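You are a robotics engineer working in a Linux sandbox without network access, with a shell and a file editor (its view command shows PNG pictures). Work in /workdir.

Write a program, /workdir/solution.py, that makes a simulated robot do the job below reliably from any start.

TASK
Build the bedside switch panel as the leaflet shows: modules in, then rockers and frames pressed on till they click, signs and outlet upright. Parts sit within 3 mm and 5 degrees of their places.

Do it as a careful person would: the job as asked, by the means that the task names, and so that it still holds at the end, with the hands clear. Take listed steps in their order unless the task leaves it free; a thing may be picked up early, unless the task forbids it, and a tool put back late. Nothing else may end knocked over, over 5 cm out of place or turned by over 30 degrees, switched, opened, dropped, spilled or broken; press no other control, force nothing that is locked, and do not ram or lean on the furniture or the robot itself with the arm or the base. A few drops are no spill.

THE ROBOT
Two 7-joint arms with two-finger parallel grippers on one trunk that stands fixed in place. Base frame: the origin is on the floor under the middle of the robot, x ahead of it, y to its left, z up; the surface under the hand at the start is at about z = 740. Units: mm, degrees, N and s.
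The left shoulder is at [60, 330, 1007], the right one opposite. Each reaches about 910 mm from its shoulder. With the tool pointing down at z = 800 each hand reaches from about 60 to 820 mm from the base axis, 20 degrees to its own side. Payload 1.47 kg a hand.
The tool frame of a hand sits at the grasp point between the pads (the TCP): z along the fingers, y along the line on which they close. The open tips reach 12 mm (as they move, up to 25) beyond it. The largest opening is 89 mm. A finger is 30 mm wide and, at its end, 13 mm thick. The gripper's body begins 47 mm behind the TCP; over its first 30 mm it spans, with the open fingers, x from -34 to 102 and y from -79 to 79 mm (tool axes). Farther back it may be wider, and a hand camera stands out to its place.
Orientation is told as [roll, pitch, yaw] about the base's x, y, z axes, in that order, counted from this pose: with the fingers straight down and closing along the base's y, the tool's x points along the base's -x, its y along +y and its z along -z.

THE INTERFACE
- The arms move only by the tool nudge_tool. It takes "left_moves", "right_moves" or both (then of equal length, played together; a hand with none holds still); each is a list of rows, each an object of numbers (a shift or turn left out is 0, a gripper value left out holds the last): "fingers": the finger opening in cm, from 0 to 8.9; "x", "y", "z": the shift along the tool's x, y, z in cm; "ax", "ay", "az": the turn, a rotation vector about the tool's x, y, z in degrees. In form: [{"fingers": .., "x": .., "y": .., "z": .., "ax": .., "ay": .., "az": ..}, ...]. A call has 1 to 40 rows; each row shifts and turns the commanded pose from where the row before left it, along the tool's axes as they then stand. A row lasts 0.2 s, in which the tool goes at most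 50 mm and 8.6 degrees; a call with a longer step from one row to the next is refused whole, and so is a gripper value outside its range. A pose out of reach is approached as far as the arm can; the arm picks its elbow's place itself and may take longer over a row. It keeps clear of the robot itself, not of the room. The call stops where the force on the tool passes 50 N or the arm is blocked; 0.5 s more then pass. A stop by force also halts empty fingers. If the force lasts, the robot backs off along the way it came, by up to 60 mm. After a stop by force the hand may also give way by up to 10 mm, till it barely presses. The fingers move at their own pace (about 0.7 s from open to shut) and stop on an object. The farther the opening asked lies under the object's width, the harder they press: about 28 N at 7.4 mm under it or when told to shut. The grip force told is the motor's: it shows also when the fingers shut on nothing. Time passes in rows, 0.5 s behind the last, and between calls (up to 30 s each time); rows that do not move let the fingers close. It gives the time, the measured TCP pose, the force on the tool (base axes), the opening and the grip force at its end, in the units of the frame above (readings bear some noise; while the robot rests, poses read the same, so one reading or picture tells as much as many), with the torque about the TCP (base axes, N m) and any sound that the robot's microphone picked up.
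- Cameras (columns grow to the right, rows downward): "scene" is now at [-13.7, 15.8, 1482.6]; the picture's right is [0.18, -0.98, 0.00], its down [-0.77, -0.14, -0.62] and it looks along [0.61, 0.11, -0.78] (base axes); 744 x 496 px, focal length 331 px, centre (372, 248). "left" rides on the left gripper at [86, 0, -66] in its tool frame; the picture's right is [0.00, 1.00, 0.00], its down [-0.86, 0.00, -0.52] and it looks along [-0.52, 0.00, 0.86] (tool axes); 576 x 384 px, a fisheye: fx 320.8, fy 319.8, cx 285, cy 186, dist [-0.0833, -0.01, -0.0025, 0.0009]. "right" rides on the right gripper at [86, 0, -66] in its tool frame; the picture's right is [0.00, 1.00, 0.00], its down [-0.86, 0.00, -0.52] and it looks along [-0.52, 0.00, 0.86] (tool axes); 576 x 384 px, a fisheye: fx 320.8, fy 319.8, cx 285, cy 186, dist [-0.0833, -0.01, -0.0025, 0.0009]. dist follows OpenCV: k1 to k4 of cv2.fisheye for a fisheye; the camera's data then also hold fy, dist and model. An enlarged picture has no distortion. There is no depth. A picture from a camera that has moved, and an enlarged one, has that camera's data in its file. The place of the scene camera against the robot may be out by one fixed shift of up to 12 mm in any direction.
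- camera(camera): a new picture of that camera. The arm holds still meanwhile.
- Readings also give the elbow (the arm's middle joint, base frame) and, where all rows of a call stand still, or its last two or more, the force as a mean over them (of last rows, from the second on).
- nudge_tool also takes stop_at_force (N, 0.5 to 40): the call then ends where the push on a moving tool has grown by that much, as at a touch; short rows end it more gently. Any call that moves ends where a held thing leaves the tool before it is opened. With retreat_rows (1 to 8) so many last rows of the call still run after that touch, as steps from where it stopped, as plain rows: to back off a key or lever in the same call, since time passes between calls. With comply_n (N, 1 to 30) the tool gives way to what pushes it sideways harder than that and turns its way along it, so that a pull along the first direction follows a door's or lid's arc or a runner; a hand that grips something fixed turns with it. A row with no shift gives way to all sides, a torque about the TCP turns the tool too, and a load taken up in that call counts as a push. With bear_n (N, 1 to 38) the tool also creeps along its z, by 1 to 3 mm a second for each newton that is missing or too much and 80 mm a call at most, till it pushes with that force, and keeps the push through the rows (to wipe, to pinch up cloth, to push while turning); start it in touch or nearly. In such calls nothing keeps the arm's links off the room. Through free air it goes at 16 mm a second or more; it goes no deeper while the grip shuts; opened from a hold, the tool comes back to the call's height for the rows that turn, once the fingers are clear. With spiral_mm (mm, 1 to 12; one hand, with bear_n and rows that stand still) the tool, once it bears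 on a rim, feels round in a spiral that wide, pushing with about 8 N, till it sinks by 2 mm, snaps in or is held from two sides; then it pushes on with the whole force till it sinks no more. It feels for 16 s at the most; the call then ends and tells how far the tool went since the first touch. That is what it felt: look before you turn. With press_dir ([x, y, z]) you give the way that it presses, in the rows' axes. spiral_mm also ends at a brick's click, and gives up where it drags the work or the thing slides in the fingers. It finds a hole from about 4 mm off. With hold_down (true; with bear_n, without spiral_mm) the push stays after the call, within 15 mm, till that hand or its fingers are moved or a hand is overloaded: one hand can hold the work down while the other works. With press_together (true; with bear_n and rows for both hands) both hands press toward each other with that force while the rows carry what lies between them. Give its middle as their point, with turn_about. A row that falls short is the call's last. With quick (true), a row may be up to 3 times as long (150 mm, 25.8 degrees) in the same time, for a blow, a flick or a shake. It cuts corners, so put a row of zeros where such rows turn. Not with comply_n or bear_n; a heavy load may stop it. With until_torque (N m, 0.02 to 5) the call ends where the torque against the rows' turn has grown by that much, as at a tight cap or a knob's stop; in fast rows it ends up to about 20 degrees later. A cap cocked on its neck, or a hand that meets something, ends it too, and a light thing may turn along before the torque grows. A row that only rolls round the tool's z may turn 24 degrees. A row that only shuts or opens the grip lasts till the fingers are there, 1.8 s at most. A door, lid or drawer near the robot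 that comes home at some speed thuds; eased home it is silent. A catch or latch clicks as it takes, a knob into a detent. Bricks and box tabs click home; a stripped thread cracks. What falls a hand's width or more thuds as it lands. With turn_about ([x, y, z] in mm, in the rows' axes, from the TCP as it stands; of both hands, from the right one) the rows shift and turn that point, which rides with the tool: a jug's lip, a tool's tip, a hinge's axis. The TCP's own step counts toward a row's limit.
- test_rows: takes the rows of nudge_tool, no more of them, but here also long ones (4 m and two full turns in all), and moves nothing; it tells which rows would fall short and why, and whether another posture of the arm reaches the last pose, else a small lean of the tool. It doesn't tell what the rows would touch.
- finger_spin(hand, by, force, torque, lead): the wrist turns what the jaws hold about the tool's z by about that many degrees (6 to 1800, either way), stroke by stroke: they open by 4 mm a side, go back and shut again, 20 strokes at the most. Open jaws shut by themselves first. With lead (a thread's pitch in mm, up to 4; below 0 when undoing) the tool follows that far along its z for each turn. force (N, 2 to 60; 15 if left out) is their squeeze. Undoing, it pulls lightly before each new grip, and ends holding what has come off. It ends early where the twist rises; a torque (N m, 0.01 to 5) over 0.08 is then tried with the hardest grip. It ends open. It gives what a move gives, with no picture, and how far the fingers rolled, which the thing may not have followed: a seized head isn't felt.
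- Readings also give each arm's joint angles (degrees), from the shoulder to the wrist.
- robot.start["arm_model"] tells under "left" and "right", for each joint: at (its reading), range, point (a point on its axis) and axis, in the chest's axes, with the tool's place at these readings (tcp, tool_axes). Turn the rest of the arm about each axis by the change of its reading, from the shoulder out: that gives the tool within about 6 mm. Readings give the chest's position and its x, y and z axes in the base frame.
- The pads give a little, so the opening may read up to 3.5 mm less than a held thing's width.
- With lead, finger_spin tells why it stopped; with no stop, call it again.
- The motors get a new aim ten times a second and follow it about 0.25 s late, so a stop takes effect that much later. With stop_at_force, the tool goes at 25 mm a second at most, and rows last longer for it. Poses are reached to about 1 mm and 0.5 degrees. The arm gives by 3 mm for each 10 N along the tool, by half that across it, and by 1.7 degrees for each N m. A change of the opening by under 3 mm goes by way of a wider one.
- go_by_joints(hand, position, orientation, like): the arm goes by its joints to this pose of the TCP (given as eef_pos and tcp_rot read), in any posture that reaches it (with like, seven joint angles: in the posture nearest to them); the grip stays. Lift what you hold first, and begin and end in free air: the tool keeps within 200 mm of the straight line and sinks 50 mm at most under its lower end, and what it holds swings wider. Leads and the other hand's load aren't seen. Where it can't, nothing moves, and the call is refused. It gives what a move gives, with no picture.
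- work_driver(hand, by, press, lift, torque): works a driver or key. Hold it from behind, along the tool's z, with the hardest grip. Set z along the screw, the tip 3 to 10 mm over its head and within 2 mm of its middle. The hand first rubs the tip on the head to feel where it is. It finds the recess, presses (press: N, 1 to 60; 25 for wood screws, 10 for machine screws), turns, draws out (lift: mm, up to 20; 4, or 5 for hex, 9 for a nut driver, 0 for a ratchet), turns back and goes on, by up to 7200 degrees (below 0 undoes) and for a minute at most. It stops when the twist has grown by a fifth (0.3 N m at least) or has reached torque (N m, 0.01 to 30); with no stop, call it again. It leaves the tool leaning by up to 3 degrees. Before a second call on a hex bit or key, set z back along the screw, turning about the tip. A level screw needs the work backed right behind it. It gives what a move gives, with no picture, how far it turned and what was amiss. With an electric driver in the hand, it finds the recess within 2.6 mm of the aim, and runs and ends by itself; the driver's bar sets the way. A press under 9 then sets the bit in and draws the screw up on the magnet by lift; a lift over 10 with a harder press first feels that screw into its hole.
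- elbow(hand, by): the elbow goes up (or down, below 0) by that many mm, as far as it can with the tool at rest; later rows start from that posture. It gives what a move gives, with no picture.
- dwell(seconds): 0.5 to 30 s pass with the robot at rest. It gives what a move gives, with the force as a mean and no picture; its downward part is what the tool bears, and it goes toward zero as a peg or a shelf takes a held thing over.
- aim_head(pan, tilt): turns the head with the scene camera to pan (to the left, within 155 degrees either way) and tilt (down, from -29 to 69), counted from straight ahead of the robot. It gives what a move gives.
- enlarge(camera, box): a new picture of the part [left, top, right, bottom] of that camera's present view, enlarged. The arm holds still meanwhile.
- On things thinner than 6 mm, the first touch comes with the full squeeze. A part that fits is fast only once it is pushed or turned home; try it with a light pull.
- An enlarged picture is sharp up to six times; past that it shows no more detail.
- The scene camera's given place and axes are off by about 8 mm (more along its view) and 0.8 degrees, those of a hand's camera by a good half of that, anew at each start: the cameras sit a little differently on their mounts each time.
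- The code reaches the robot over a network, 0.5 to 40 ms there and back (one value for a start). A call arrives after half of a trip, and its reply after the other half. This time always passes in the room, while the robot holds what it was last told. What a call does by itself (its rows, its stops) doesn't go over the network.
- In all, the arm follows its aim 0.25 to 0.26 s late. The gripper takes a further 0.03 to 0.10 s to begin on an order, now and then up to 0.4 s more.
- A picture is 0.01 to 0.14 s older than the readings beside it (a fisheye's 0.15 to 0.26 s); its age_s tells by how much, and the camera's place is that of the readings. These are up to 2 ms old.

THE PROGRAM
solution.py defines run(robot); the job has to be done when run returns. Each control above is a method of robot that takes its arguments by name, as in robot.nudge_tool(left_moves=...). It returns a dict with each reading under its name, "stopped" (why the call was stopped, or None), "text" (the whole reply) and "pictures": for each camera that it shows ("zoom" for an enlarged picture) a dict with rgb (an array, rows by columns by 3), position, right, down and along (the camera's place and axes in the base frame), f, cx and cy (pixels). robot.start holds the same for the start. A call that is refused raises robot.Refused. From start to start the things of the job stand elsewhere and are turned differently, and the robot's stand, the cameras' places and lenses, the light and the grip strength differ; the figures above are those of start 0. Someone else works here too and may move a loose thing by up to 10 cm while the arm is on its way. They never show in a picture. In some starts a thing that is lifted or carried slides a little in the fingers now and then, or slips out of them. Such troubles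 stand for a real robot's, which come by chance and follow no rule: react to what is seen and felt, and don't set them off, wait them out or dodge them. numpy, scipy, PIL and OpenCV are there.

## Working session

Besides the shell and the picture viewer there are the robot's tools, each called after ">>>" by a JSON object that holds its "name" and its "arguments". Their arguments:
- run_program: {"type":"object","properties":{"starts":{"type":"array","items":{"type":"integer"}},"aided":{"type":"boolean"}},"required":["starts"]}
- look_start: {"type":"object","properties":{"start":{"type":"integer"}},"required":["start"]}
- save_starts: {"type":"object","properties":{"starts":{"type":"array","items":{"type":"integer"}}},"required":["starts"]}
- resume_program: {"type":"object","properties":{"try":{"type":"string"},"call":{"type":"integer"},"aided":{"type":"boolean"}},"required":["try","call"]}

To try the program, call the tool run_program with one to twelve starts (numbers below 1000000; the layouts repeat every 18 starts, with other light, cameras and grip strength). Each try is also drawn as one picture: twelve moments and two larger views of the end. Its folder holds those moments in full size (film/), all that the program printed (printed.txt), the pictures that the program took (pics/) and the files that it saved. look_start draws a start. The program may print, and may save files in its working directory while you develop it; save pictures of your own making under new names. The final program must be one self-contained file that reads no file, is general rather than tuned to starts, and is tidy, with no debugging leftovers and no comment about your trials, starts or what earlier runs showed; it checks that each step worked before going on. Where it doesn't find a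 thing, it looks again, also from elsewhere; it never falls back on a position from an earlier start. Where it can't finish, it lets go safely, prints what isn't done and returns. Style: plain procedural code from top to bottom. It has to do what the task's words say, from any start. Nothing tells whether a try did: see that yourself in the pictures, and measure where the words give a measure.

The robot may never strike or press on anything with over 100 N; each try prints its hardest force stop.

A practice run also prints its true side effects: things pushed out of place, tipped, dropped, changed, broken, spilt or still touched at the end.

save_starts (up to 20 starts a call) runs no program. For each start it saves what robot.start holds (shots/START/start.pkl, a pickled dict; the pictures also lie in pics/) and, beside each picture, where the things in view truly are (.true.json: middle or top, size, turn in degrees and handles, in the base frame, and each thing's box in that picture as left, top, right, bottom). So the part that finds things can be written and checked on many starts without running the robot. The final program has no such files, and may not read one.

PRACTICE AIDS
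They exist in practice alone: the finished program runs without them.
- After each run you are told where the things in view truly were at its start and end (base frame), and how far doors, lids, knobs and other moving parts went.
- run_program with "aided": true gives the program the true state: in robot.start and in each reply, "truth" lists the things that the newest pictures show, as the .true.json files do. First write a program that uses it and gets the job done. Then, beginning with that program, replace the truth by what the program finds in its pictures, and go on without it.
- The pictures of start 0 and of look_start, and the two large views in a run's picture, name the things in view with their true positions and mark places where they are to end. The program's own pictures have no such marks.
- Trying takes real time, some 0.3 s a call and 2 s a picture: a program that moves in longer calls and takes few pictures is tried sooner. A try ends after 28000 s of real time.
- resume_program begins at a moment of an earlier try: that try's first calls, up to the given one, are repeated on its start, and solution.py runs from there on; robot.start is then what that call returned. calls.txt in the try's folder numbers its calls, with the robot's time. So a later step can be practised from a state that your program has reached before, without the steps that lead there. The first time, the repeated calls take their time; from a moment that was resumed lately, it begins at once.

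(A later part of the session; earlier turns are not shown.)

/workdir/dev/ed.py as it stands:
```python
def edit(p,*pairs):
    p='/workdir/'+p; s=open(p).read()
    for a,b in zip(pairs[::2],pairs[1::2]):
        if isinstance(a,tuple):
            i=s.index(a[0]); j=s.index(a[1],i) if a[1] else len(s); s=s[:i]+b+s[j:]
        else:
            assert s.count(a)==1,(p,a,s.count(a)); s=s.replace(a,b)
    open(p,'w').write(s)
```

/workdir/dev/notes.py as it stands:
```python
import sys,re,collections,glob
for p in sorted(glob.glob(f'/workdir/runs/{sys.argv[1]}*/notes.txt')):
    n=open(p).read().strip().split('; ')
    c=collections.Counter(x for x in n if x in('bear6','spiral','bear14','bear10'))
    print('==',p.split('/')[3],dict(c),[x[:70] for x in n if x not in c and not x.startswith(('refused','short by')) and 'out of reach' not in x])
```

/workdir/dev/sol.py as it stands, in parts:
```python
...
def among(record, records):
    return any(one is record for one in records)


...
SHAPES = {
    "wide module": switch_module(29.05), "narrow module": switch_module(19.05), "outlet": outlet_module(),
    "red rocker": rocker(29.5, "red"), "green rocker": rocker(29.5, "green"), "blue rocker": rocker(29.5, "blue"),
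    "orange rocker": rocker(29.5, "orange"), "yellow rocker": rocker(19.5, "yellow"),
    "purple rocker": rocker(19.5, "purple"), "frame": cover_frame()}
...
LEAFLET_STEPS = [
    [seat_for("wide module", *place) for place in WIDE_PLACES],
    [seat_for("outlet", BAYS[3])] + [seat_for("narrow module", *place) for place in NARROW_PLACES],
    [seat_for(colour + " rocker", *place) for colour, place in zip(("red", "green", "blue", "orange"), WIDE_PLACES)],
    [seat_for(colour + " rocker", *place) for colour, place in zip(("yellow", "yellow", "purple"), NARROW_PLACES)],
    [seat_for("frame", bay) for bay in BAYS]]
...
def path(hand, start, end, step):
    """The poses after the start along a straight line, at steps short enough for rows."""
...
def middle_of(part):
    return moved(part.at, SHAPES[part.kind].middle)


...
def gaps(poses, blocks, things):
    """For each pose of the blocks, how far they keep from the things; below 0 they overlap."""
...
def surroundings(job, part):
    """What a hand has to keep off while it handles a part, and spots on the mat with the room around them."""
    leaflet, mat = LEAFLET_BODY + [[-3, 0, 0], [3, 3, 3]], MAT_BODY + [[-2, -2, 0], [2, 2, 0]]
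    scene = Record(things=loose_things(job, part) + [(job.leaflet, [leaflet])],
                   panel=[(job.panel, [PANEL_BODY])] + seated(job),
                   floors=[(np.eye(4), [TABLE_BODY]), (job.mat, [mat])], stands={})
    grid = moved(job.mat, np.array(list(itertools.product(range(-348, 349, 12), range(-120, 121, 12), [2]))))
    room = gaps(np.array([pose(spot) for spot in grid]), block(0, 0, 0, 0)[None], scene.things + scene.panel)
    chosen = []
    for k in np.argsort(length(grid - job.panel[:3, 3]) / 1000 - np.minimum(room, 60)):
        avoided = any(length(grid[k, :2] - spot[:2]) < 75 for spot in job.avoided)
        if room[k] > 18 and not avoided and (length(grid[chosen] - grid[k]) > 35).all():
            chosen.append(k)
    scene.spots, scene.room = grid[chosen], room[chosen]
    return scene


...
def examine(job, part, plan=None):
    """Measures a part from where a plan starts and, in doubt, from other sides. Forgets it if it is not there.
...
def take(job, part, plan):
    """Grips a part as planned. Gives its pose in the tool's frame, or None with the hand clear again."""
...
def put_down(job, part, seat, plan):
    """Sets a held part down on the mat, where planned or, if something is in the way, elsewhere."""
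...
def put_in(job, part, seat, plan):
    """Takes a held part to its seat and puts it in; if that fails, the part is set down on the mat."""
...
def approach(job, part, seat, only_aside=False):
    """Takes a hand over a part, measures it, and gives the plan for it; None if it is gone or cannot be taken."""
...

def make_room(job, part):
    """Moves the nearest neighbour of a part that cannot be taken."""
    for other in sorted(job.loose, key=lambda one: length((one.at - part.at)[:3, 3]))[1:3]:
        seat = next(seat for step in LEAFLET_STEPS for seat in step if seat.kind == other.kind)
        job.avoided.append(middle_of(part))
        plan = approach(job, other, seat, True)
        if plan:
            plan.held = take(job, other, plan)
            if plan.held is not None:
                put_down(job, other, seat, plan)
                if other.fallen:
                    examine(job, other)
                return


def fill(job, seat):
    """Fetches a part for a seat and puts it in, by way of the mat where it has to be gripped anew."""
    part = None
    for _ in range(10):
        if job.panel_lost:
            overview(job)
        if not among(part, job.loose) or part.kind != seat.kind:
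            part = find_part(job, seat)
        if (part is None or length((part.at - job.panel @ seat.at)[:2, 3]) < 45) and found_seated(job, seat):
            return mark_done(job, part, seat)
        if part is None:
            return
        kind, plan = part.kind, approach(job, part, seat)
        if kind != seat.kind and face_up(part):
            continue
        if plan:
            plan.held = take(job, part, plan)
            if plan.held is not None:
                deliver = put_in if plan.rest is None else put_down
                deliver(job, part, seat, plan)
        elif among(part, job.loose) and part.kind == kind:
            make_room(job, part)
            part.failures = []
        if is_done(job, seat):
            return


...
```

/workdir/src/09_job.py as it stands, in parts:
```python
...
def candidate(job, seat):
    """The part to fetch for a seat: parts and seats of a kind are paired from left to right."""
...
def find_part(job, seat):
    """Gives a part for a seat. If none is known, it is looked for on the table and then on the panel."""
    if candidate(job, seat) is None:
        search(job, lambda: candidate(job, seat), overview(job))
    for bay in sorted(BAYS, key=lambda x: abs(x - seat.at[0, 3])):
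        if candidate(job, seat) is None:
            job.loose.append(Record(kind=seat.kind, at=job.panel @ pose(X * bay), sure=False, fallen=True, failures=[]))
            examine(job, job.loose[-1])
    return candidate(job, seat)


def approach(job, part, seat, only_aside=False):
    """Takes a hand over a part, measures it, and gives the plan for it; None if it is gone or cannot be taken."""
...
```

```bash
cd /workdir; python3 - <<'EOF'
import sys; sys.path.insert(0,'dev')
from ed import edit
edit('src/07_plan.py',"for spot in job.avoided)","for spot in job.avoided[-4:])")
edit('src/09_job.py',
('def make_room(job, part):','def fill(job, seat):'),
'''def neighbours(job, part):
    """The loose parts that may be in the way of the fingers at a part; the nearest first."""
    def gap(other):
        return gaps(other.at[None], SHAPES[other.kind].hull, [(part.at, SHAPES[part.kind].hull)])[0]

    return sorted((other for other in job.loose if other is not part and gap(other) < 60), key=gap)


def check_neighbours(job, part):
    """Looks at the neighbours of a part that are known only from afar. Tells whether there were any."""
    unsure = [other for other in neighbours(job, part) if not other.sure]
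    for other in unsure:
        examine(job, other)
    return bool(unsure)


def make_room(job, part):
    """Moves a neighbour of a part that cannot be taken."""
    job.avoided.append(middle_of(part))
    for other in neighbours(job, part):
        seat = next(seat for step in LEAFLET_STEPS for seat in step if seat.kind == other.kind)
        plan = approach(job, other, seat, True)
        if plan:
            plan.held = take(job, other, plan)
            if plan.held is not None:
                put_down(job, other, seat, plan)
                if other.fallen:
                    examine(job, other)
                return


''',
'''            plan.held = take(job, part, plan)
            if plan.held is not None:
                deliver = put_in if plan.rest is None else put_down
                deliver(job, part, seat, plan)
        elif among(part, job.loose) and part.kind == kind:
''','''            plan.held = take(job, part, plan)
            if plan.held is None:
                check_neighbours(job, part)
            elif plan.rest is None:
                put_in(job, part, seat, plan)
            else:
                put_down(job, part, seat, plan)
        elif among(part, job.loose) and part.kind == kind and not check_neighbours(job, part):
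''')
EOF
sh dev/build.sh; sed -n '/^def fill/,/^def is_next/p' dev/sol.py; cat dev/build.sh dev/final.sh dev/solution_wrap.py; awk 'length>120' dev/sol.py
```

```text
2057 dev/sol.py
def fill(job, seat):
    """Fetches a part for a seat and puts it in, by way of the mat where it has to be gripped anew."""
    part = None
    for _ in range(10):
        if job.panel_lost:
            overview(job)
        if not among(part, job.loose) or part.kind != seat.kind:
            part = find_part(job, seat)
        if (part is None or length((part.at - job.panel @ seat.at)[:2, 3]) < 45) and found_seated(job, seat):
            return mark_done(job, part, seat)
        if part is None:
            return
        kind, plan = part.kind, approach(job, part, seat)
        if kind != seat.kind and face_up(part):
            continue
        if plan:
            plan.held = take(job, part, plan)
            if plan.held is None:
                check_neighbours(job, part)
            elif plan.rest is None:
                put_in(job, part, seat, plan)
            else:
                put_down(job, part, seat, plan)
        elif among(part, job.loose) and part.kind == kind and not check_neighbours(job, part):
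            make_room(job, part)
            part.failures = []
        if is_done(job, seat):
            return


def is_next(job, seat, step):
cd /workdir; cat src/0*.py > dev/sol.py; wc -l dev/sol.py
cd /workdir; cat src/0*.py | grep -v '# DEBUG' | python3 -c "
import sys,re
s=sys.stdin.read(); s=re.sub(r'\n{4,}','\n\n\n',s); open('solution.py','w').write(s)"
python3 -m py_compile solution.py; wc -l solution.py
import sys
sys.path.insert(0,'/workdir/dev')
from wrap import run
```

```bash
cd /workdir; python3 - <<'EOF'
import sys; sys.path.insert(0,'dev')
from ed import edit
edit('src/09_job.py',
'''    """Gives a part for a seat. If none is known, it is looked for on the table and then on the panel."""
''','''    """Gives a part for a seat. If none is known, it is looked for on the table and then on the panel.

    If it is nowhere, the sightings that were dismissed get another chance next time."""
''',
'''            examine(job, job.loose[-1])
    return candidate(job, seat)
''','''            examine(job, job.loose[-1])
    if candidate(job, seat) is None:
        job.phantoms.clear()
    return candidate(job, seat)
''')
EOF
sh dev/build.sh; echo "0.11 0" > dev/drop.txt; echo 1 > dev/phantoms.txt; cp dev/solution_wrap.py solution.py
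```

```text
2061 dev/sol.py
```

>>> {"name": "run_program", "arguments": {"starts": [4016,4013,5004,5007,5008,5010,5012,5014,5017,5019]}}

```text
start 4016: the program ran to its end; ended at 1066 s after 744 calls; force stops 0; side effects: none; picture: runs/037_start4016/film.png
truly, at the start (base frame, mm): wide switch module middle [591.0, 131.0, 757.0], turned 173.0 degrees; wide switch module middle [430.0, -196.0, 767.0], turned 77.0 degrees; wide switch module middle [398.0, 239.0, 767.0], turned -103.0 degrees; wide switch module middle [561.0, -54.0, 767.0], turned 131.0 degrees; narrow switch module middle [344.0, 357.0, 753.0], turned -76.0 degrees; narrow switch module middle [476.0, -71.0, 767.0], turned -173.0 degrees; narrow switch module middle [418.0, 92.0, 767.0], turned 178.0 degrees; outlet module middle [590.0, -385.0, 764.0], turned 23.0 degrees; wide rocker middle [434.0, -144.0, 754.0], turned -80.0 degrees; wide rocker middle [477.0, 141.0, 754.0], turned -49.0 degrees; wide rocker middle [524.0, -161.0, 754.0], turned 73.0 degrees; wide rocker middle [495.0, 22.0, 754.0], turned 151.0 degrees; narrow rocker middle [561.0, 297.0, 754.0], turned -16.0 degrees; narrow rocker middle [514.0, -355.0, 754.0], turned 43.0 degrees; narrow rocker middle [447.0, -284.0, 754.0], turned 41.0 degrees; cover frame middle [284.0, 222.0, 756.0], turned 179.0 degrees
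truly, at the end (base frame, mm): wide switch module middle [330.0, 58.0, 773.0], turned 90.0 degrees; wide switch module middle [330.0, -31.0, 773.0], turned -90.0 degrees; wide switch module middle [330.0, 88.0, 773.0], turned -90.0 degrees; wide switch module middle [330.0, -1.0, 773.0], turned 90.0 degrees; narrow switch module middle [330.0, -85.0, 773.0], turned 90.0 degrees; narrow switch module middle [330.0, -124.0, 773.0], turned 90.0 degrees; narrow switch module middle [330.0, -105.0, 773.0], turned -89.0 degrees; outlet module middle [330.0, -193.0, 774.0], turned -90.0 degrees; wide rocker middle [330.0, 88.0, 790.0], turned -90.0 degrees; wide rocker middle [330.0, 58.0, 790.0], turned -90.0 degrees; wide rocker middle [330.0, -1.0, 790.0], turned -90.0 degrees; wide rocker middle [330.0, -31.0, 790.0], turned -90.0 degrees; narrow rocker middle [330.0, -85.0, 790.0], turned -90.0 degrees; narrow rocker middle [330.0, -105.0, 790.0], turned -90.0 degrees; narrow rocker middle [330.0, -124.0, 790.0], turned -90.0 degrees; cover frame middle [330.0, -16.0, 784.0], turned 90.0 degrees
Slipped out of the fingers: yellow rocker
The panel is built.
real 1866 cpu 244; refused right [ 280.6 -157.7  864.7] y38 u[ 45  35 -82]; rig

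start 4013: the program ran to its end; ended at 1322 s after 876 calls; force stops 0; side effects: none; picture: runs/037_start4013/film.png
truly, at the start (base frame, mm): wide switch module middle [688.0, 61.0, 762.0], turned 65.0 degrees; wide switch module middle [467.0, -248.0, 767.0], turned -32.0 degrees; wide switch module middle [531.0, 329.0, 767.0], turned -96.0 degrees; wide switch module middle [578.0, 78.0, 767.0], turned 5.0 degrees; narrow switch module middle [691.0, 346.0, 757.0], turned -169.0 degrees; narrow switch module middle [661.0, 160.0, 767.0], turned 152.0 degrees; narrow switch module middle [655.0, 508.0, 767.0], turned 131.0 degrees; outlet module middle [548.0, -93.0, 768.0], turned -90.0 degrees; wide rocker middle [651.0, -114.0, 754.0], turned 90.0 degrees; wide rocker middle [610.0, 290.0, 754.0], turned -70.0 degrees; wide rocker middle [628.0, -70.0, 754.0], turned -90.0 degrees; wide rocker middle [532.0, 252.0, 754.0], turned 118.0 degrees; narrow rocker middle [576.0, 167.0, 754.0], turned -53.0 degrees; narrow rocker middle [680.0, -204.0, 749.0], turned 0.0 degrees; narrow rocker middle [661.0, 10.0, 754.0], turned -80.0 degrees; cover frame middle [431.0, 489.0, 756.0], turned 91.0 degrees
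truly, at the end (base frame, mm): wide switch module middle [430.0, 199.0, 773.0], turned 90.0 degrees; wide switch module middle [430.0, 169.0, 773.0], turned 90.0 degrees; wide switch module middle [430.0, 289.0, 773.0], turned -90.0 degrees; wide switch module middle [430.0, 258.0, 773.0], turned 90.0 degrees; narrow switch module middle [430.0, 95.0, 773.0], turned 90.0 degrees; narrow switch module middle [431.0, 75.0, 773.0], turned 90.0 degrees; narrow switch module middle [430.0, 115.0, 773.0], turned 90.0 degrees; outlet module middle [430.0, 7.0, 774.0], turned -90.0 degrees; wide rocker middle [430.0, 289.0, 790.0], turned -90.0 degrees; wide rocker middle [430.0, 258.0, 790.0], turned -90.0 degrees; wide rocker middle [430.0, 199.0, 790.0], turned -90.0 degrees; wide rocker middle [430.0, 169.0, 790.0], turned -90.0 degrees; narrow rocker middle [430.0, 115.0, 790.0], turned -90.0 degrees; narrow rocker middle [430.0, 95.0, 790.0], turned -90.0 degrees; narrow rocker middle [431.0, 75.0, 790.0], turned -90.0 degrees; cover frame middle [430.0, 184.0, 784.0], turned 90.0 degrees
Slipped out of the fingers: wide module
Slipped out of the fingers: wide module
Slipped out of the fingers: narrow module
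The panel is built.
real 2270 cpu 385; refused left [371.6 218.7 871.8] y-20 u[ 54 -19 -82]; stock

start 5004: the program ran to its end; ended at 1380 s after 898 calls; force stops 0; side effects: none; picture: runs/037_start5004/film.png
truly, at the start (base frame, mm): wide switch module middle [550.0, 354.0, 767.0], turned 79.0 degrees; wide switch module middle [548.0, -15.0, 767.0], turned -90.0 degrees; wide switch module middle [685.0, 423.0, 763.0], turned 149.0 degrees; wide switch module middle [706.0, 85.0, 755.0], turned -178.0 degrees; narrow switch module middle [706.0, 346.0, 749.0], turned 37.0 degrees; narrow switch module middle [530.0, 120.0, 767.0], turned -90.0 degrees; narrow switch module middle [445.0, 557.0, 752.0], turned 100.0 degrees; outlet module middle [548.0, -93.0, 768.0], turned -90.0 degrees; wide rocker middle [668.0, -156.0, 754.0], turned -98.0 degrees; wide rocker middle [628.0, 280.0, 754.0], turned -90.0 degrees; wide rocker middle [660.0, -102.0, 754.0], turned -109.0 degrees; wide rocker middle [642.0, 216.0, 754.0], turned -135.0 degrees; narrow rocker middle [620.0, 397.0, 754.0], turned 164.0 degrees; narrow rocker middle [618.0, 144.0, 754.0], turned -124.0 degrees; narrow rocker middle [543.0, 72.0, 754.0], turned 127.0 degrees; cover frame middle [425.0, 425.0, 756.0], turned -90.0 degrees
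truly, at the end (base frame, mm): wide switch module middle [430.0, 259.0, 773.0], turned 90.0 degrees; wide switch module middle [430.0, 170.0, 773.0], turned -90.0 degrees; wide switch module middle [430.0, 289.0, 773.0], turned 90.0 degrees; wide switch module middle [430.0, 200.0, 773.0], turned 89.0 degrees; narrow switch module middle [430.0, 96.0, 773.0], turned 91.0 degrees; narrow switch module middle [430.0, 76.0, 773.0], turned -90.0 degrees; narrow switch module middle [430.0, 116.0, 773.0], turned -90.0 degrees; outlet module middle [430.0, 7.0, 774.0], turned -90.0 degrees; wide rocker middle [430.0, 289.0, 790.0], turned -90.0 degrees; wide rocker middle [430.0, 259.0, 790.0], turned -90.0 degrees; wide rocker middle [430.0, 200.0, 790.0], turned -90.0 degrees; wide rocker middle [430.0, 170.0, 790.0], turned -90.0 degrees; narrow rocker middle [430.0, 96.0, 790.0], turned -90.0 degrees; narrow rocker middle [430.0, 116.0, 790.0], turned -90.0 degrees; narrow rocker middle [430.0, 76.0, 790.0], turned -90.0 degrees; cover frame middle [430.0, 185.0, 784.0], turned -90.0 degrees
Slipped out of the fingers: wide module
Slipped out of the fingers: red rocker
The panel is built.
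real 2337 cpu 359; refused left [370.  220.4 867.1] y-19 u[ 54 -19 -82]; PHANTO

start 5007: the program ran to its end; ended at 801 s after 622 calls; force stops 0; side effects: none; picture: runs/037_start5007/film.png
truly, at the start (base frame, mm): wide switch module middle [548.0, 132.0, 767.0], turned -90.0 degrees; wide switch module middle [689.0, -60.0, 757.0], turned 169.0 degrees; wide switch module middle [534.0, 349.0, 767.0], turned 88.0 degrees; wide switch module middle [548.0, 2.0, 767.0], turned -90.0 degrees; narrow switch module middle [612.0, 271.0, 767.0], turned 88.0 degrees; narrow switch module middle [562.0, 55.0, 767.0], turned 173.0 degrees; narrow switch module middle [548.0, 202.0, 767.0], turned -90.0 degrees; outlet module middle [403.0, -285.0, 768.0], turned -77.0 degrees; wide rocker middle [639.0, -52.0, 754.0], turned -9.0 degrees; wide rocker middle [624.0, 315.0, 754.0], turned -88.0 degrees; wide rocker middle [522.0, -64.0, 754.0], turned 179.0 degrees; wide rocker middle [663.0, 151.0, 754.0], turned -11.0 degrees; narrow rocker middle [434.0, 451.0, 754.0], turned 81.0 degrees; narrow rocker middle [651.0, -249.0, 754.0], turned 20.0 degrees; narrow rocker middle [644.0, 27.0, 754.0], turned -173.0 degrees; cover frame middle [425.0, 375.0, 756.0], turned -90.0 degrees
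truly, at the end (base frame, mm): wide switch module middle [430.0, 209.0, 773.0], turned -90.0 degrees; wide switch module middle [430.0, 119.0, 773.0], turned -91.0 degrees; wide switch module middle [430.0, 239.0, 773.0], turned 90.0 degrees; wide switch module middle [430.0, 150.0, 773.0], turned -90.0 degrees; narrow switch module middle [430.0, 65.0, 773.0], turned 90.0 degrees; narrow switch module middle [429.0, 25.0, 773.0], turned 90.0 degrees; narrow switch module middle [430.0, 45.0, 773.0], turned -90.0 degrees; outlet module middle [430.0, -44.0, 774.0], turned -90.0 degrees; wide rocker middle [430.0, 239.0, 790.0], turned -90.0 degrees; wide rocker middle [430.0, 209.0, 790.0], turned -90.0 degrees; wide rocker middle [430.0, 150.0, 790.0], turned -89.0 degrees; wide rocker middle [430.0, 119.0, 790.0], turned -90.0 degrees; narrow rocker middle [430.0, 65.0, 790.0], turned -91.0 degrees; narrow rocker middle [430.0, 45.0, 790.0], turned -91.0 degrees; narrow rocker middle [429.0, 25.0, 790.0], turned -90.0 degrees; cover frame middle [430.0, 134.0, 784.0], turned -90.0 degrees
The panel is built.
real 1461 cpu 146; refused left [369.2 175.8 870.7] y-27 u[ 51 -26 -82]; PHANTO

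start 5008: the program ran to its end; ended at 1149 s after 812 calls; force stops 0; side effects: none; picture: runs/037_start5008/film.png
truly, at the start (base frame, mm): wide switch module middle [432.0, -28.0, 767.0], turned 115.0 degrees; wide switch module middle [516.0, -319.0, 767.0], turned 107.0 degrees; wide switch module middle [521.0, 94.0, 767.0], turned 29.0 degrees; wide switch module middle [525.0, -140.0, 767.0], turned -5.0 degrees; narrow switch module middle [448.0, 117.0, 767.0], turned -90.0 degrees; narrow switch module middle [456.0, -162.0, 767.0], turned -2.0 degrees; narrow switch module middle [587.0, 252.0, 762.0], turned 55.0 degrees; outlet module middle [487.0, -246.0, 768.0], turned -107.0 degrees; wide rocker middle [286.0, -300.0, 754.0], turned 9.0 degrees; wide rocker middle [446.0, 53.0, 754.0], turned 73.0 degrees; wide rocker middle [589.0, -333.0, 750.0], turned -54.0 degrees; wide rocker middle [572.0, 19.0, 753.0], turned 33.0 degrees; narrow rocker middle [412.0, 202.0, 754.0], turned 103.0 degrees; narrow rocker middle [579.0, -419.0, 749.0], turned 180.0 degrees; narrow rocker middle [582.0, -186.0, 751.0], turned -117.0 degrees; cover frame middle [293.0, 246.0, 756.0], turned 42.0 degrees
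truly, at the end (base frame, mm): wide switch module middle [328.0, 55.0, 773.0], turned -88.0 degrees; wide switch module middle [330.0, -34.0, 773.0], turned -87.0 degrees; wide switch module middle [326.0, 85.0, 773.0], turned -88.0 degrees; wide switch module middle [329.0, -4.0, 773.0], turned -88.0 degrees; narrow switch module middle [332.0, -108.0, 773.0], turned -87.0 degrees; narrow switch module middle [333.0, -128.0, 773.0], turned -88.0 degrees; narrow switch module middle [331.0, -88.0, 773.0], turned -88.0 degrees; outlet module middle [335.0, -197.0, 774.0], turned -88.0 degrees; wide rocker middle [326.0, 85.0, 790.0], turned -88.0 degrees; wide rocker middle [328.0, 55.0, 790.0], turned -88.0 degrees; wide rocker middle [329.0, -4.0, 790.0], turned -88.0 degrees; wide rocker middle [330.0, -34.0, 790.0], turned -89.0 degrees; narrow rocker middle [332.0, -108.0, 790.0], turned -88.0 degrees; narrow rocker middle [331.0, -88.0, 790.0], turned -88.0 degrees; narrow rocker middle [333.0, -128.0, 790.0], turned -88.0 degrees; cover frame middle [330.0, -18.0, 784.0], turned 92.0 degrees
Slipped out of the fingers: outlet
Slipped out of the fingers: purple rocker
The panel is built.
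real 2054 cpu 262; refused right [ 276.4 -160.1  862. ] y38 u[ 45  35 -82]; rig

start 5010: the program ran to its end; ended at 1214 s after 899 calls; force stops 0; side effects: none; picture: runs/037_start5010/film.png
truly, at the start (base frame, mm): wide switch module middle [519.0, 11.0, 767.0], turned 54.0 degrees; wide switch module middle [522.0, -182.0, 767.0], turned 110.0 degrees; wide switch module middle [548.0, 275.0, 767.0], turned -23.0 degrees; wide switch module middle [459.0, -182.0, 767.0], turned 6.0 degrees; narrow switch module middle [419.0, 75.0, 767.0], turned -12.0 degrees; narrow switch module middle [589.0, -123.0, 762.0], turned 94.0 degrees; narrow switch module middle [448.0, 7.0, 767.0], turned 176.0 degrees; outlet module middle [448.0, -293.0, 768.0], turned -90.0 degrees; wide rocker middle [518.0, -66.0, 754.0], turned 66.0 degrees; wide rocker middle [528.0, 80.0, 754.0], turned -90.0 degrees; wide rocker middle [594.0, -277.0, 744.0], turned 175.0 degrees; wide rocker middle [591.0, 42.0, 744.0], turned -178.0 degrees; narrow rocker middle [619.0, 206.0, 744.0], turned -31.0 degrees; narrow rocker middle [563.0, -388.0, 754.0], turned 126.0 degrees; narrow rocker middle [586.0, -32.0, 744.0], turned -16.0 degrees; cover frame middle [285.0, 219.0, 756.0], turned -18.0 degrees
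truly, at the end (base frame, mm): wide switch module middle [331.0, 59.0, 773.0], turned 89.0 degrees; wide switch module middle [330.0, 0.0, 773.0], turned 90.0 degrees; wide switch module middle [331.0, 89.0, 773.0], turned -90.0 degrees; wide switch module middle [330.0, -30.0, 773.0], turned 91.0 degrees; narrow switch module middle [330.0, -84.0, 773.0], turned 90.0 degrees; narrow switch module middle [330.0, -124.0, 773.0], turned 90.0 degrees; narrow switch module middle [331.0, -104.0, 773.0], turned -90.0 degrees; outlet module middle [330.0, -193.0, 774.0], turned -90.0 degrees; wide rocker middle [331.0, 89.0, 790.0], turned -90.0 degrees; wide rocker middle [331.0, 59.0, 790.0], turned -90.0 degrees; wide rocker middle [330.0, 0.0, 790.0], turned -90.0 degrees; wide rocker middle [330.0, -30.0, 790.0], turned -90.0 degrees; narrow rocker middle [330.0, -84.0, 790.0], turned -90.0 degrees; narrow rocker middle [331.0, -104.0, 790.0], turned -90.0 degrees; narrow rocker middle [330.0, -124.0, 790.0], turned -90.0 degrees; cover frame middle [330.0, -15.0, 784.0], turned -90.0 degrees
Slipped out of the fingers: narrow module
Slipped out of the fingers: purple rocker
The panel is built.
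real 2151 cpu 263; refused right [ 277.2 -159.7  869.5] y38 u[ 45  35 -82]; rig

start 5012: the program ran to its end; ended at 954 s after 669 calls; force stops 0; side effects: none; picture: runs/037_start5012/film.png
truly, at the start (base frame, mm): wide switch module middle [448.0, 132.0, 767.0], turned -90.0 degrees; wide switch module middle [448.0, -65.0, 767.0], turned -90.0 degrees; wide switch module middle [464.0, 241.0, 767.0], turned -148.0 degrees; wide switch module middle [509.0, 37.0, 767.0], turned -83.0 degrees; narrow switch module middle [551.0, 358.0, 767.0], turned 29.0 degrees; narrow switch module middle [534.0, -23.0, 767.0], turned -143.0 degrees; narrow switch module middle [594.0, 17.0, 757.0], turned 5.0 degrees; outlet module middle [377.0, -296.0, 768.0], turned -126.0 degrees; wide rocker middle [449.0, -122.0, 754.0], turned 165.0 degrees; wide rocker middle [449.0, 60.0, 754.0], turned -176.0 degrees; wide rocker middle [521.0, -306.0, 752.0], turned 59.0 degrees; wide rocker middle [568.0, 165.0, 754.0], turned 41.0 degrees; narrow rocker middle [488.0, 314.0, 754.0], turned -106.0 degrees; narrow rocker middle [604.0, -180.0, 744.0], turned 60.0 degrees; narrow rocker middle [528.0, 90.0, 754.0], turned -90.0 degrees; cover frame middle [320.0, 400.0, 756.0], turned -54.0 degrees
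truly, at the end (base frame, mm): wide switch module middle [329.0, 209.0, 773.0], turned -90.0 degrees; wide switch module middle [330.0, 120.0, 773.0], turned -90.0 degrees; wide switch module middle [329.0, 239.0, 773.0], turned -90.0 degrees; wide switch module middle [329.0, 150.0, 773.0], turned -90.0 degrees; narrow switch module middle [330.0, 66.0, 773.0], turned -90.0 degrees; narrow switch module middle [330.0, 26.0, 773.0], turned -89.0 degrees; narrow switch module middle [330.0, 46.0, 773.0], turned 90.0 degrees; outlet module middle [330.0, -43.0, 774.0], turned -90.0 degrees; wide rocker middle [329.0, 239.0, 790.0], turned -90.0 degrees; wide rocker middle [329.0, 209.0, 790.0], turned -90.0 degrees; wide rocker middle [329.0, 150.0, 790.0], turned -90.0 degrees; wide rocker middle [330.0, 120.0, 790.0], turned -90.0 degrees; narrow rocker middle [330.0, 66.0, 790.0], turned -90.0 degrees; narrow rocker middle [330.0, 46.0, 790.0], turned -90.0 degrees; narrow rocker middle [330.0, 26.0, 790.0], turned -91.0 degrees; cover frame middle [330.0, 135.0, 784.0], turned -90.0 degrees
The panel is built.
real 1704 cpu 230; refused left [271.9 184.2 873.3] y-35 u[ 47 -33 -82]; left h

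start 5014: the program ran to its end; ended at 1220 s after 822 calls; force stops 0; side effects: none; picture: runs/037_start5014/film.png
truly, at the start (base frame, mm): wide switch module middle [548.0, 132.0, 767.0], turned -90.0 degrees; wide switch module middle [548.0, -65.0, 767.0], turned -90.0 degrees; wide switch module middle [667.0, 360.0, 767.0], turned 9.0 degrees; wide switch module middle [557.0, 19.0, 767.0], turned -2.0 degrees; narrow switch module middle [639.0, 106.0, 767.0], turned -4.0 degrees; narrow switch module middle [548.0, 67.0, 767.0], turned -90.0 degrees; narrow switch module middle [548.0, 202.0, 767.0], turned -90.0 degrees; outlet module middle [633.0, -151.0, 768.0], turned -8.0 degrees; wide rocker middle [664.0, 16.0, 754.0], turned -2.0 degrees; wide rocker middle [697.0, 130.0, 744.0], turned 176.0 degrees; wide rocker middle [682.0, -231.0, 751.0], turned 119.0 degrees; wide rocker middle [621.0, 198.0, 754.0], turned -115.0 degrees; narrow rocker middle [666.0, 273.0, 754.0], turned 100.0 degrees; narrow rocker middle [642.0, -76.0, 754.0], turned -44.0 degrees; narrow rocker middle [594.0, 319.0, 754.0], turned -65.0 degrees; cover frame middle [451.0, 416.0, 756.0], turned 162.0 degrees
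truly, at the end (base frame, mm): wide switch module middle [431.0, 208.0, 773.0], turned -90.0 degrees; wide switch module middle [431.0, 119.0, 773.0], turned -90.0 degrees; wide switch module middle [431.0, 238.0, 773.0], turned -90.0 degrees; wide switch module middle [431.0, 149.0, 773.0], turned 90.0 degrees; narrow switch module middle [430.0, 45.0, 773.0], turned -90.0 degrees; narrow switch module middle [431.0, 25.0, 773.0], turned -90.0 degrees; narrow switch module middle [430.0, 66.0, 773.0], turned -90.0 degrees; outlet module middle [430.0, -43.0, 774.0], turned -90.0 degrees; wide rocker middle [431.0, 238.0, 790.0], turned -90.0 degrees; wide rocker middle [431.0, 208.0, 790.0], turned -90.0 degrees; wide rocker middle [431.0, 149.0, 790.0], turned -90.0 degrees; wide rocker middle [431.0, 119.0, 790.0], turned -90.0 degrees; narrow rocker middle [430.0, 66.0, 790.0], turned -90.0 degrees; narrow rocker middle [430.0, 45.0, 790.0], turned -90.0 degrees; narrow rocker middle [431.0, 25.0, 790.0], turned -90.0 degrees; cover frame middle [430.0, 134.0, 784.0], turned 90.0 degrees
Slipped out of the fingers: narrow module
Slipped out of the fingers: blue rocker
Slipped out of the fingers: frame
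The panel is built.
real 2126 cpu 322; refused left [373.2 185.3 873.7] y-25 u[ 52 -24 -82]; PHANTO

start 5017: the program ran to its end; ended at 1307 s after 897 calls; force stops 0; side effects: none; picture: runs/037_start5017/film.png
truly, at the start (base frame, mm): wide switch module middle [548.0, 82.0, 767.0], turned -90.0 degrees; wide switch module middle [548.0, -115.0, 767.0], turned -90.0 degrees; wide switch module middle [567.0, 261.0, 767.0], turned 64.0 degrees; wide switch module middle [535.0, -31.0, 767.0], turned 64.0 degrees; narrow switch module middle [712.0, 184.0, 749.0], turned -31.0 degrees; narrow switch module middle [582.0, 199.0, 767.0], turned -121.0 degrees; narrow switch module middle [696.0, 308.0, 757.0], turned 110.0 degrees; outlet module middle [533.0, -244.0, 768.0], turned 103.0 degrees; wide rocker middle [651.0, -54.0, 754.0], turned -89.0 degrees; wide rocker middle [421.0, 418.0, 754.0], turned 139.0 degrees; wide rocker middle [572.0, -356.0, 752.0], turned 150.0 degrees; wide rocker middle [552.0, 127.0, 754.0], turned 91.0 degrees; narrow rocker middle [478.0, 425.0, 754.0], turned 163.0 degrees; narrow rocker middle [590.0, 33.0, 754.0], turned 85.0 degrees; narrow rocker middle [674.0, 20.0, 753.0], turned 94.0 degrees; cover frame middle [456.0, 312.0, 756.0], turned -16.0 degrees
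truly, at the end (base frame, mm): wide switch module middle [431.0, 158.0, 773.0], turned -90.0 degrees; wide switch module middle [430.0, 69.0, 773.0], turned -90.0 degrees; wide switch module middle [430.0, 188.0, 773.0], turned 90.0 degrees; wide switch module middle [430.0, 99.0, 773.0], turned 90.0 degrees; narrow switch module middle [430.0, -25.0, 773.0], turned 90.0 degrees; narrow switch module middle [430.0, -5.0, 773.0], turned -91.0 degrees; narrow switch module middle [430.0, 15.0, 773.0], turned 90.0 degrees; outlet module middle [430.0, -93.0, 774.0], turned -90.0 degrees; wide rocker middle [430.0, 188.0, 790.0], turned -89.0 degrees; wide rocker middle [431.0, 158.0, 790.0], turned -90.0 degrees; wide rocker middle [430.0, 99.0, 790.0], turned -90.0 degrees; wide rocker middle [430.0, 69.0, 790.0], turned -90.0 degrees; narrow rocker middle [430.0, 15.0, 790.0], turned -90.0 degrees; narrow rocker middle [430.0, -5.0, 790.0], turned -90.0 degrees; narrow rocker middle [430.0, -25.0, 790.0], turned -90.0 degrees; cover frame middle [430.0, 84.0, 784.0], turned -90.0 degrees
Slipped out of the fingers: wide module
Slipped out of the fingers: narrow module
Slipped out of the fingers: narrow module
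The panel is built.
real 2209 cpu 294; PHANTOM blue rocker [-494. -150.    0.]; bear6; INJECT; DROP

start 5019: the program ran to its end; ended at 1517 s after 953 calls; force stops 0; side effects: none; picture: runs/037_start5019/film.png
truly, at the start (base frame, mm): wide switch module middle [692.0, 358.0, 757.0], turned -11.0 degrees; wide switch module middle [634.0, -76.0, 767.0], turned 44.0 degrees; wide switch module middle [486.0, 508.0, 767.0], turned -179.0 degrees; wide switch module middle [715.0, 67.0, 755.0], turned 3.0 degrees; narrow switch module middle [688.0, 464.0, 762.0], turned 66.0 degrees; narrow switch module middle [628.0, 68.0, 767.0], turned -13.0 degrees; narrow switch module middle [559.0, 259.0, 767.0], turned -47.0 degrees; outlet module middle [548.0, -93.0, 768.0], turned -90.0 degrees; wide rocker middle [545.0, 325.0, 754.0], turned -96.0 degrees; wide rocker middle [695.0, 256.0, 744.0], turned -176.0 degrees; wide rocker middle [665.0, -143.0, 754.0], turned -55.0 degrees; wide rocker middle [631.0, 166.0, 754.0], turned 72.0 degrees; narrow rocker middle [618.0, 388.0, 754.0], turned 104.0 degrees; narrow rocker middle [575.0, 81.0, 754.0], turned 94.0 degrees; narrow rocker middle [647.0, 268.0, 754.0], turned -169.0 degrees; cover frame middle [378.0, 426.0, 756.0], turned 176.0 degrees
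truly, at the end (base frame, mm): wide switch module middle [430.0, 259.0, 773.0], turned 90.0 degrees; wide switch module middle [430.0, 169.0, 773.0], turned 90.0 degrees; wide switch module middle [430.0, 289.0, 773.0], turned 90.0 degrees; wide switch module middle [430.0, 200.0, 773.0], turned -90.0 degrees; narrow switch module middle [430.0, 116.0, 773.0], turned 91.0 degrees; narrow switch module middle [430.0, 76.0, 773.0], turned -90.0 degrees; narrow switch module middle [430.0, 96.0, 773.0], turned -90.0 degrees; outlet module middle [430.0, 7.0, 774.0], turned -90.0 degrees; wide rocker middle [430.0, 289.0, 790.0], turned -90.0 degrees; wide rocker middle [430.0, 259.0, 790.0], turned -90.0 degrees; wide rocker middle [430.0, 200.0, 790.0], turned -90.0 degrees; wide rocker middle [430.0, 169.0, 790.0], turned -90.0 degrees; narrow rocker middle [430.0, 116.0, 790.0], turned -90.0 degrees; narrow rocker middle [430.0, 96.0, 790.0], turned -90.0 degrees; narrow rocker middle [430.0, 76.0, 790.0], turned -90.0 degrees; cover frame middle [430.0, 185.0, 784.0], turned 90.0 degrees
Slipped out of the fingers: wide module
Slipped out of the fingers: wide module
Slipped out of the fingers: green rocker
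Slipped out of the fingers: green rocker
Slipped out of the fingers: green rocker
Slipped out of the fingers: blue rocker
Slipped out of the fingers: yellow rocker
Slipped out of the fingers: frame
Slipped out of the fingers: frame
The panel is built.
real 2622 cpu 505; PHANTOM yellow rocker [-534.  -70.    0.]; refused left [621
```

```bash
cd /workdir; python3 dev/notes.py 037 | cut -c1-2200; cat dev/ends.py; cd dev; python3 ends.py 037
```

```text
== 037_start4013 {'bear6': 7, 'spiral': 2, 'bear10': 1} ["stock v 9 missing ['wide module', 'wide module', 'narrow module']", "stock v 10 missing ['wide module', 'narrow module']", "stock v 11 missing ['wide module', 'narrow module']", "stock v 12 missing ['wide module', 'narrow module']", 'stock v 13 missing []', 'PHANTOM orange rocker [-487.  -43.    0.]', 'INJECT', 'DROP wide module [481.9 315.7 863. ] y92 u[   0    0 -100]', 'doubt wide module v 16', 'stopped (left hand): the held thing left the tool', 'line_up refused wide module', 'DROP wide module [428.6 160.4 834.5] y93 u[   2   10 -100]', 'not sitting wide module v 36', 'not sitting wide module v 37', 'found seated False', 'doubt wide module v 39', 'stereo 2 v 39 [436.4 168.5 769.9] y89 u[-48   1  88] q0.52 a0.89 2.6s', 'doubt wide module v 41', 'stereo 2 v 41 [436.8 169.  770.4] y89 u[-48   1  88] q0.58 a0.92 2.1s', 'INJECT', 'DROP narrow module [444.3 108.8 864. ] y-84 u[   0    0 -100]', 'not sitting narrow module v 53', 'not sitting narrow module v 54', 'found seated False', 'stereo 2 v 56 [478.8 127.1 778. ] y126 u[  3  -3 100] q0.64 a0.89 2.5s', 'stereo 2 v 58 [479.8 125.6 777.4] y127 u[ -1   2 100] q0.60 a0.92 1.9s', 'doubt orange rocker v 84', 'doubt orange rocker v 85', 'gone orange rocker v 85', 'stock v 86 missing []', 'heard: pop', 'press_on orange rocker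 0', 'press_on blue rocker 1', 'press_on frame 1']
== 037_start4016 {'bear6': 2, 'spiral': 1} ['PHANTOM red rocker [-537. -128.    0.]', 'take failed wide module', 'doubt red rocker v 53', 'doubt red rocker v 54', 'gone red rocker v 54', 'stock v 55 missing []', 'INJECT', 'DROP yellow rocker [373.2  -6.5 841.4] y-96 u[  -1   -2 -100]', 'stereo 2 v 79 [386.9  11.5 777.6] y-93 u[ -2  -1 100] q0.54 a0.86 2.9s']
== 037_start5004 {'bear6': 1} ['PHANTOM yellow rocker [406. -14.   0.]', 'INJECT', 'DROP wide module [429.9 165.5 863.3] y-90 u[   0    0 -100]', 'not sitting wide module v 26', 'not sitting wide module v 27', 'found seated False', 'stereo 2 v 29 [461.3 128.  777.8] y104 u[  1   1 100] q0.63 a0.87 4.3s', 'stereo 2 v 31 [461.7 128.1 778.4] y104 u[  0  -1 100] q0.60 a0.90 1.8s', 'INJECT', 'DROP red rocker [438.1 273.1 840.3] y-85 u[   0    0 -100]', 'found seated False', 'stereo 2 v 62 [458.2 244.4 783.4] y-56 u[ 22 -34  91] q0.68 a1.00 3.7s', 'stereo 2 v 64 [458.5 244.4 783.8] y-55 u[ 23 -34  91] q0.73 a0.99 2.1s', 'doubt yellow rocker v 80', 'no plan yellow rocker [ 582.6 -261.5  754.8] y-94 u[ 24  12 -96] 1.9s', 'make room yellow rocker', 'doubt yellow rocker v 83', 'doubt yellow rocker v 84', 'doubt yellow rocker v 85', 'gone yellow rocker v 85', 'stock v 91 missing []']
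== 037_start5007 {'bear6': 2, 'spiral': 1} ['PHANTOM red rocker [-456.  272.    0.]', 'doubt red rocker v 45', 'doubt red rocker v 46', 'gone red rocker v 46', 'stock v 47 missing []']
== 037_start5008 {'bear6': 1, 'spiral': 1} ['PHANTOM yellow rocker [-382. -104.    0.]', 'INJECT', 'DROP outlet [ 397.9 -216.3  863.9] y83 u[   0    0 -100]', 'doubt yellow rocker v 75', 'doubt yellow rocker v 76', 'doubt yellow rocker v 77', 'gone yellow rocker v 77', 'stock v 78 missing []', 'INJECT', 'DROP purple rocker [ 373.4 -142.3  840.5] y59 u[   0    0 -100]']
== 037_start5010 {'bear6': 4, 'spiral': 2, 'bear10': 4} ['PHANTOM red rocker [271. 320.   0.]', 'INJECT', 'DROP narrow module [ 396.9 -137.6  862.2] y102 u[   0    0 -100]', 'line_up refused narrow module', 'doubt red rocker v 60', 'gone red rocker v 60', 'stock v 61 missing []', 'held v 89 [-2.3  0.3  0.1] r[-0.1 10.1  0.3]', 'heard: pop', 'held v 90 [2.4 0.1 0.1] r[-0.  -9.1 -0.5]', 'press_on yellow rocker 0', 'press_on yellow rocker 1', 'INJECT', 'DROP purple rocker [ 328.6 -134.3  840.7] y90 u[   0    0 -100]', 'found seated False', 'stereo 2 v 94 [ 364.1 -121.1  787.6] y-87 u[ 28 -43  86] q0.50 a0.97 2', 'heard: pop', 'press_on yellow rocker 0', 'press_on purple rocker 0', 'press_on yellow rocker 0', 'press_on frame 1']
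== 037_start5012 {'bear6': 1} ['PHANTOM green rocker [ -81. -182.    0.]', 'take failed wide module', 'held v 30 [ -2.3   0.7 -11.2] r[0.  1.6 0.2]', 'doubt green rocker v 54', 'doubt green rocker v 55', 'doubt green rocker v 56', 'gone green rocker v 56', 'stock v 57 missing []']
== 037_start5014 {'bear6': 1, 'spiral': 1} ['PHANTOM purple rocker [ 177. -187.    0.]', 'stopped (left hand): the held thing left the tool', 'travel failed left [430.8  45.  802.6] y-90 u[   0    0 -100]', 'DROP narrow module [430.7  45.1 862.9] y-90 u[   0    0 -100]', 'not sitting narrow module v 37', 'not sitting narrow module v 38', 'found seated False', 'stereo 2 v 40 [467.8  38.8 778.1] y110 u[  1   0 100] q0.60 a0.94 2.8s', 'stereo 2 v 42 [468.3  37.9 777.7] y110 u[ -1   4 100] q0.58 a0.94 1.8s', 'INJECT', 'DROP blue rocker [469.4  87.8 840.6] y45 u[   0    0 -100]', 'doubt blue rocker v 64', 'doubt blue rocker v 65', 'doubt purple rocker v 83', 'doubt purple rocker v 84', 'stereo 2 v 84 [ 400.6 -121.   771.2] y-90 u[ -3  89 -45] q0.09 a0.17 2', 'gone purple rocker v 84', 'stock v 85 missing []', 'take failed purple rocker', 'press_on frame 1', 'held v 104 [ 0.4  0.1 -8. ] r[ 0.  -0.3  0.5]', 'stopped (right hand): the held thing left the tool', 'line_up refused frame', 'DROP frame [430.8 -43.8 819.4] y91 u[   0    1 -100]', 'found seated False', 'stereo 2 v 106 [431.8 -44.4 779.3] y90 u[  1  -1 100] q0.54 a0.98 3.7s', 'press_on frame 1']
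== 037_start5017 {'bear6': 5, 'spiral': 2, 'bear10': 2} ['PHANTOM blue rocker [-494. -150.    0.]', 'INJECT', 'DROP wide module [472.5  48.8 864.6] y79 u[   0    1 -100]', 'take failed outlet', 'doubt frame v 32', 'INJECT', 'DROP narrow module [452.   24.8 864.1] y-68 u[   0    0 -100]', 'not sitting narrow module v 41', 'not sitting narrow module v 42', 'found seated False', 'INJECT', 'DROP narrow module [429.4  -3.9 863.2] y-90 u[   0    0 -100]', 'not sitting narrow module v 46', 'not sitting narrow module v 47', 'found seated False', 'doubt narrow module v 49', 'stereo 2 v 49 [442.9  13.8 779.5] y158 u[ -1  -2 100] q0.50 a0.77 2.8s', 'stereo 2 v 51 [441.9  12.9 778.7] y160 u[  3   3 100] q0.52 a0.80 2.0s', 'doubt blue rocker v 77', 'doubt blue rocker v 78', 'gone blue rocker v 78', 'stock v 79 missing []', 'heard: pop', 'press_on red rocker 0', 'press_on green rocker 0', 'press_on frame 1', 'take failed frame', 'take failed frame']
== 037_start5019 {'bear6': 1, 'spiral': 1} ['PHANTOM yellow rocker [-534.  -70.    0.]', 'stopped (left hand): the held thing left the tool', 'line_up refused wide module', 'DROP wide module [430.5 198.6 829.6] y-90 u[  -1    0 -100]', 'not sitting wide module v 26', 'not sitting wide module v 27', 'found seated False', 'stereo 2 v 29 [424.2 200.9 769.5] y91 u[45  0 89] q0.61 a0.92 2.7s', 'stereo 2 v 31 [424.4 200.2 770. ] y92 u[46  2 89] q0.70 a0.93 2.8s', 'stopped (left hand): the held thing left the tool', 'travel failed left [431.  165.4 803.2] y91 u[   0    0 -100]', 'DROP wide module [607.9 -36.9 874.3] y53 u[   1    1 -100]', 'held v 65 [ 1.6  0.6 -4.9] r[-0.2  0.   0.2]', 'stopped in row 4 (left hand): the held thing left the tool', 'press failed green rocker', 'DROP green rocker [429.5 254.7 825.1] y90 u[   1    3 -100]', 'found seated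 False', 'stereo 2 v 69 [436.8 257.7 787.9] y-90 u[16  3 99] q0.60 a0.99 3.1s', 'INJECT', 'DROP green rocker [430.1 253.8 844.5] y90 u[   0    0 -100]', 'found seated False', 'stereo 2 v 71 [435.7 257.6 787.7] y-87 u[17  3 98] q0.58 a0.98 3.5s', 'stereo 2 v 73 [435.6 257.2 787.8] y-87 u[16  3 99] q0.66 a0.99 2.8s', 'INJECT', 'DROP green rocker [430.4 253.2 844.9] y90 u[   0    0 -100]', 'found seated False', 'stereo 2 v 75 [435.9 258.3 787.5] y-89 u[17  4 98] q0.58 a0.94 3.9s', 'INJECT', 'DROP blue rocker [429.7 200.9 840.7] y90 u[   0    0 -100]', 'found seated False', 'doubt blue rocker v 80', 'stereo 2 v 81 [463.3 168.2 783.7] y-85 u[22  8 97] q0.48 a0.87 3.9s', 'stereo 2 v 83 [463.1 168.2 784. ] y-86 u[23  1 97] q0.51 a0.97 1.8s', 'doubt yellow rocker v 93', 'doubt yellow rocker v 94', 'doubt yellow rocker v 95', 'gone yellow rocker v 95', 'stock v 96 missing []', 'INJECT', 'DROP yellow rocker [468.7 176.  840.9] y-49 u[   0    0 -100]', 'INJECT', 'DROP frame [458.9 313.1 838. ] y92 u[   0    0 -100]', 'INJECT', 'DROP frame [439.6 283.3 839.5] y-89 u[   0    0 -100]', 'found seated False', 'stereo 2 v 111 [440.9 283.2 792.2] y-87 u[18 14 97] q0.48 a0.82 3.3s', 'press_on frame 1']
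"""contact sheet of the panels at the end: ends.py 025"""
import sys,glob,cv2,numpy as np
ims=[]
for r in sorted(sum([glob.glob(f'/workdir/runs/{a}_*') for a in sys.argv[1:]],[])):
    im=cv2.imread(sorted(glob.glob(r+'/film/*.png'))[-1]); h=cv2.cvtColor(im,cv2.COLOR_BGR2HSV).astype(float)
    f=lambda m:cv2.blur(m.astype(np.float32),(61,21))
    s=(h[...,1]>110)&(h[...,2]>70)
    m=np.minimum.reduce([f(s&(abs(h[...,0]-c)<12)) for c in (66,105,16)]); m[:im.shape[0]//3]=0
    y,x=np.nonzero(m>=m.max()*.9); c=(x.mean()+28,y.mean())
    cut=cv2.resize(cv2.getRectSubPix(im,(150,56),c),None,fx=4,fy=4,interpolation=cv2.INTER_CUBIC); cv2.putText(cut,r.split('/')[-1],(3,16),0,.6,(0,255,255),2); ims.append(cut)
ims+=[ims[0]*0]*(len(ims)%2)
cv2.imwrite('/workdir/pics/ends.png',np.vstack([np.hstack(ims[k:k+2]) for k in range(0,len(ims),2)]))
```

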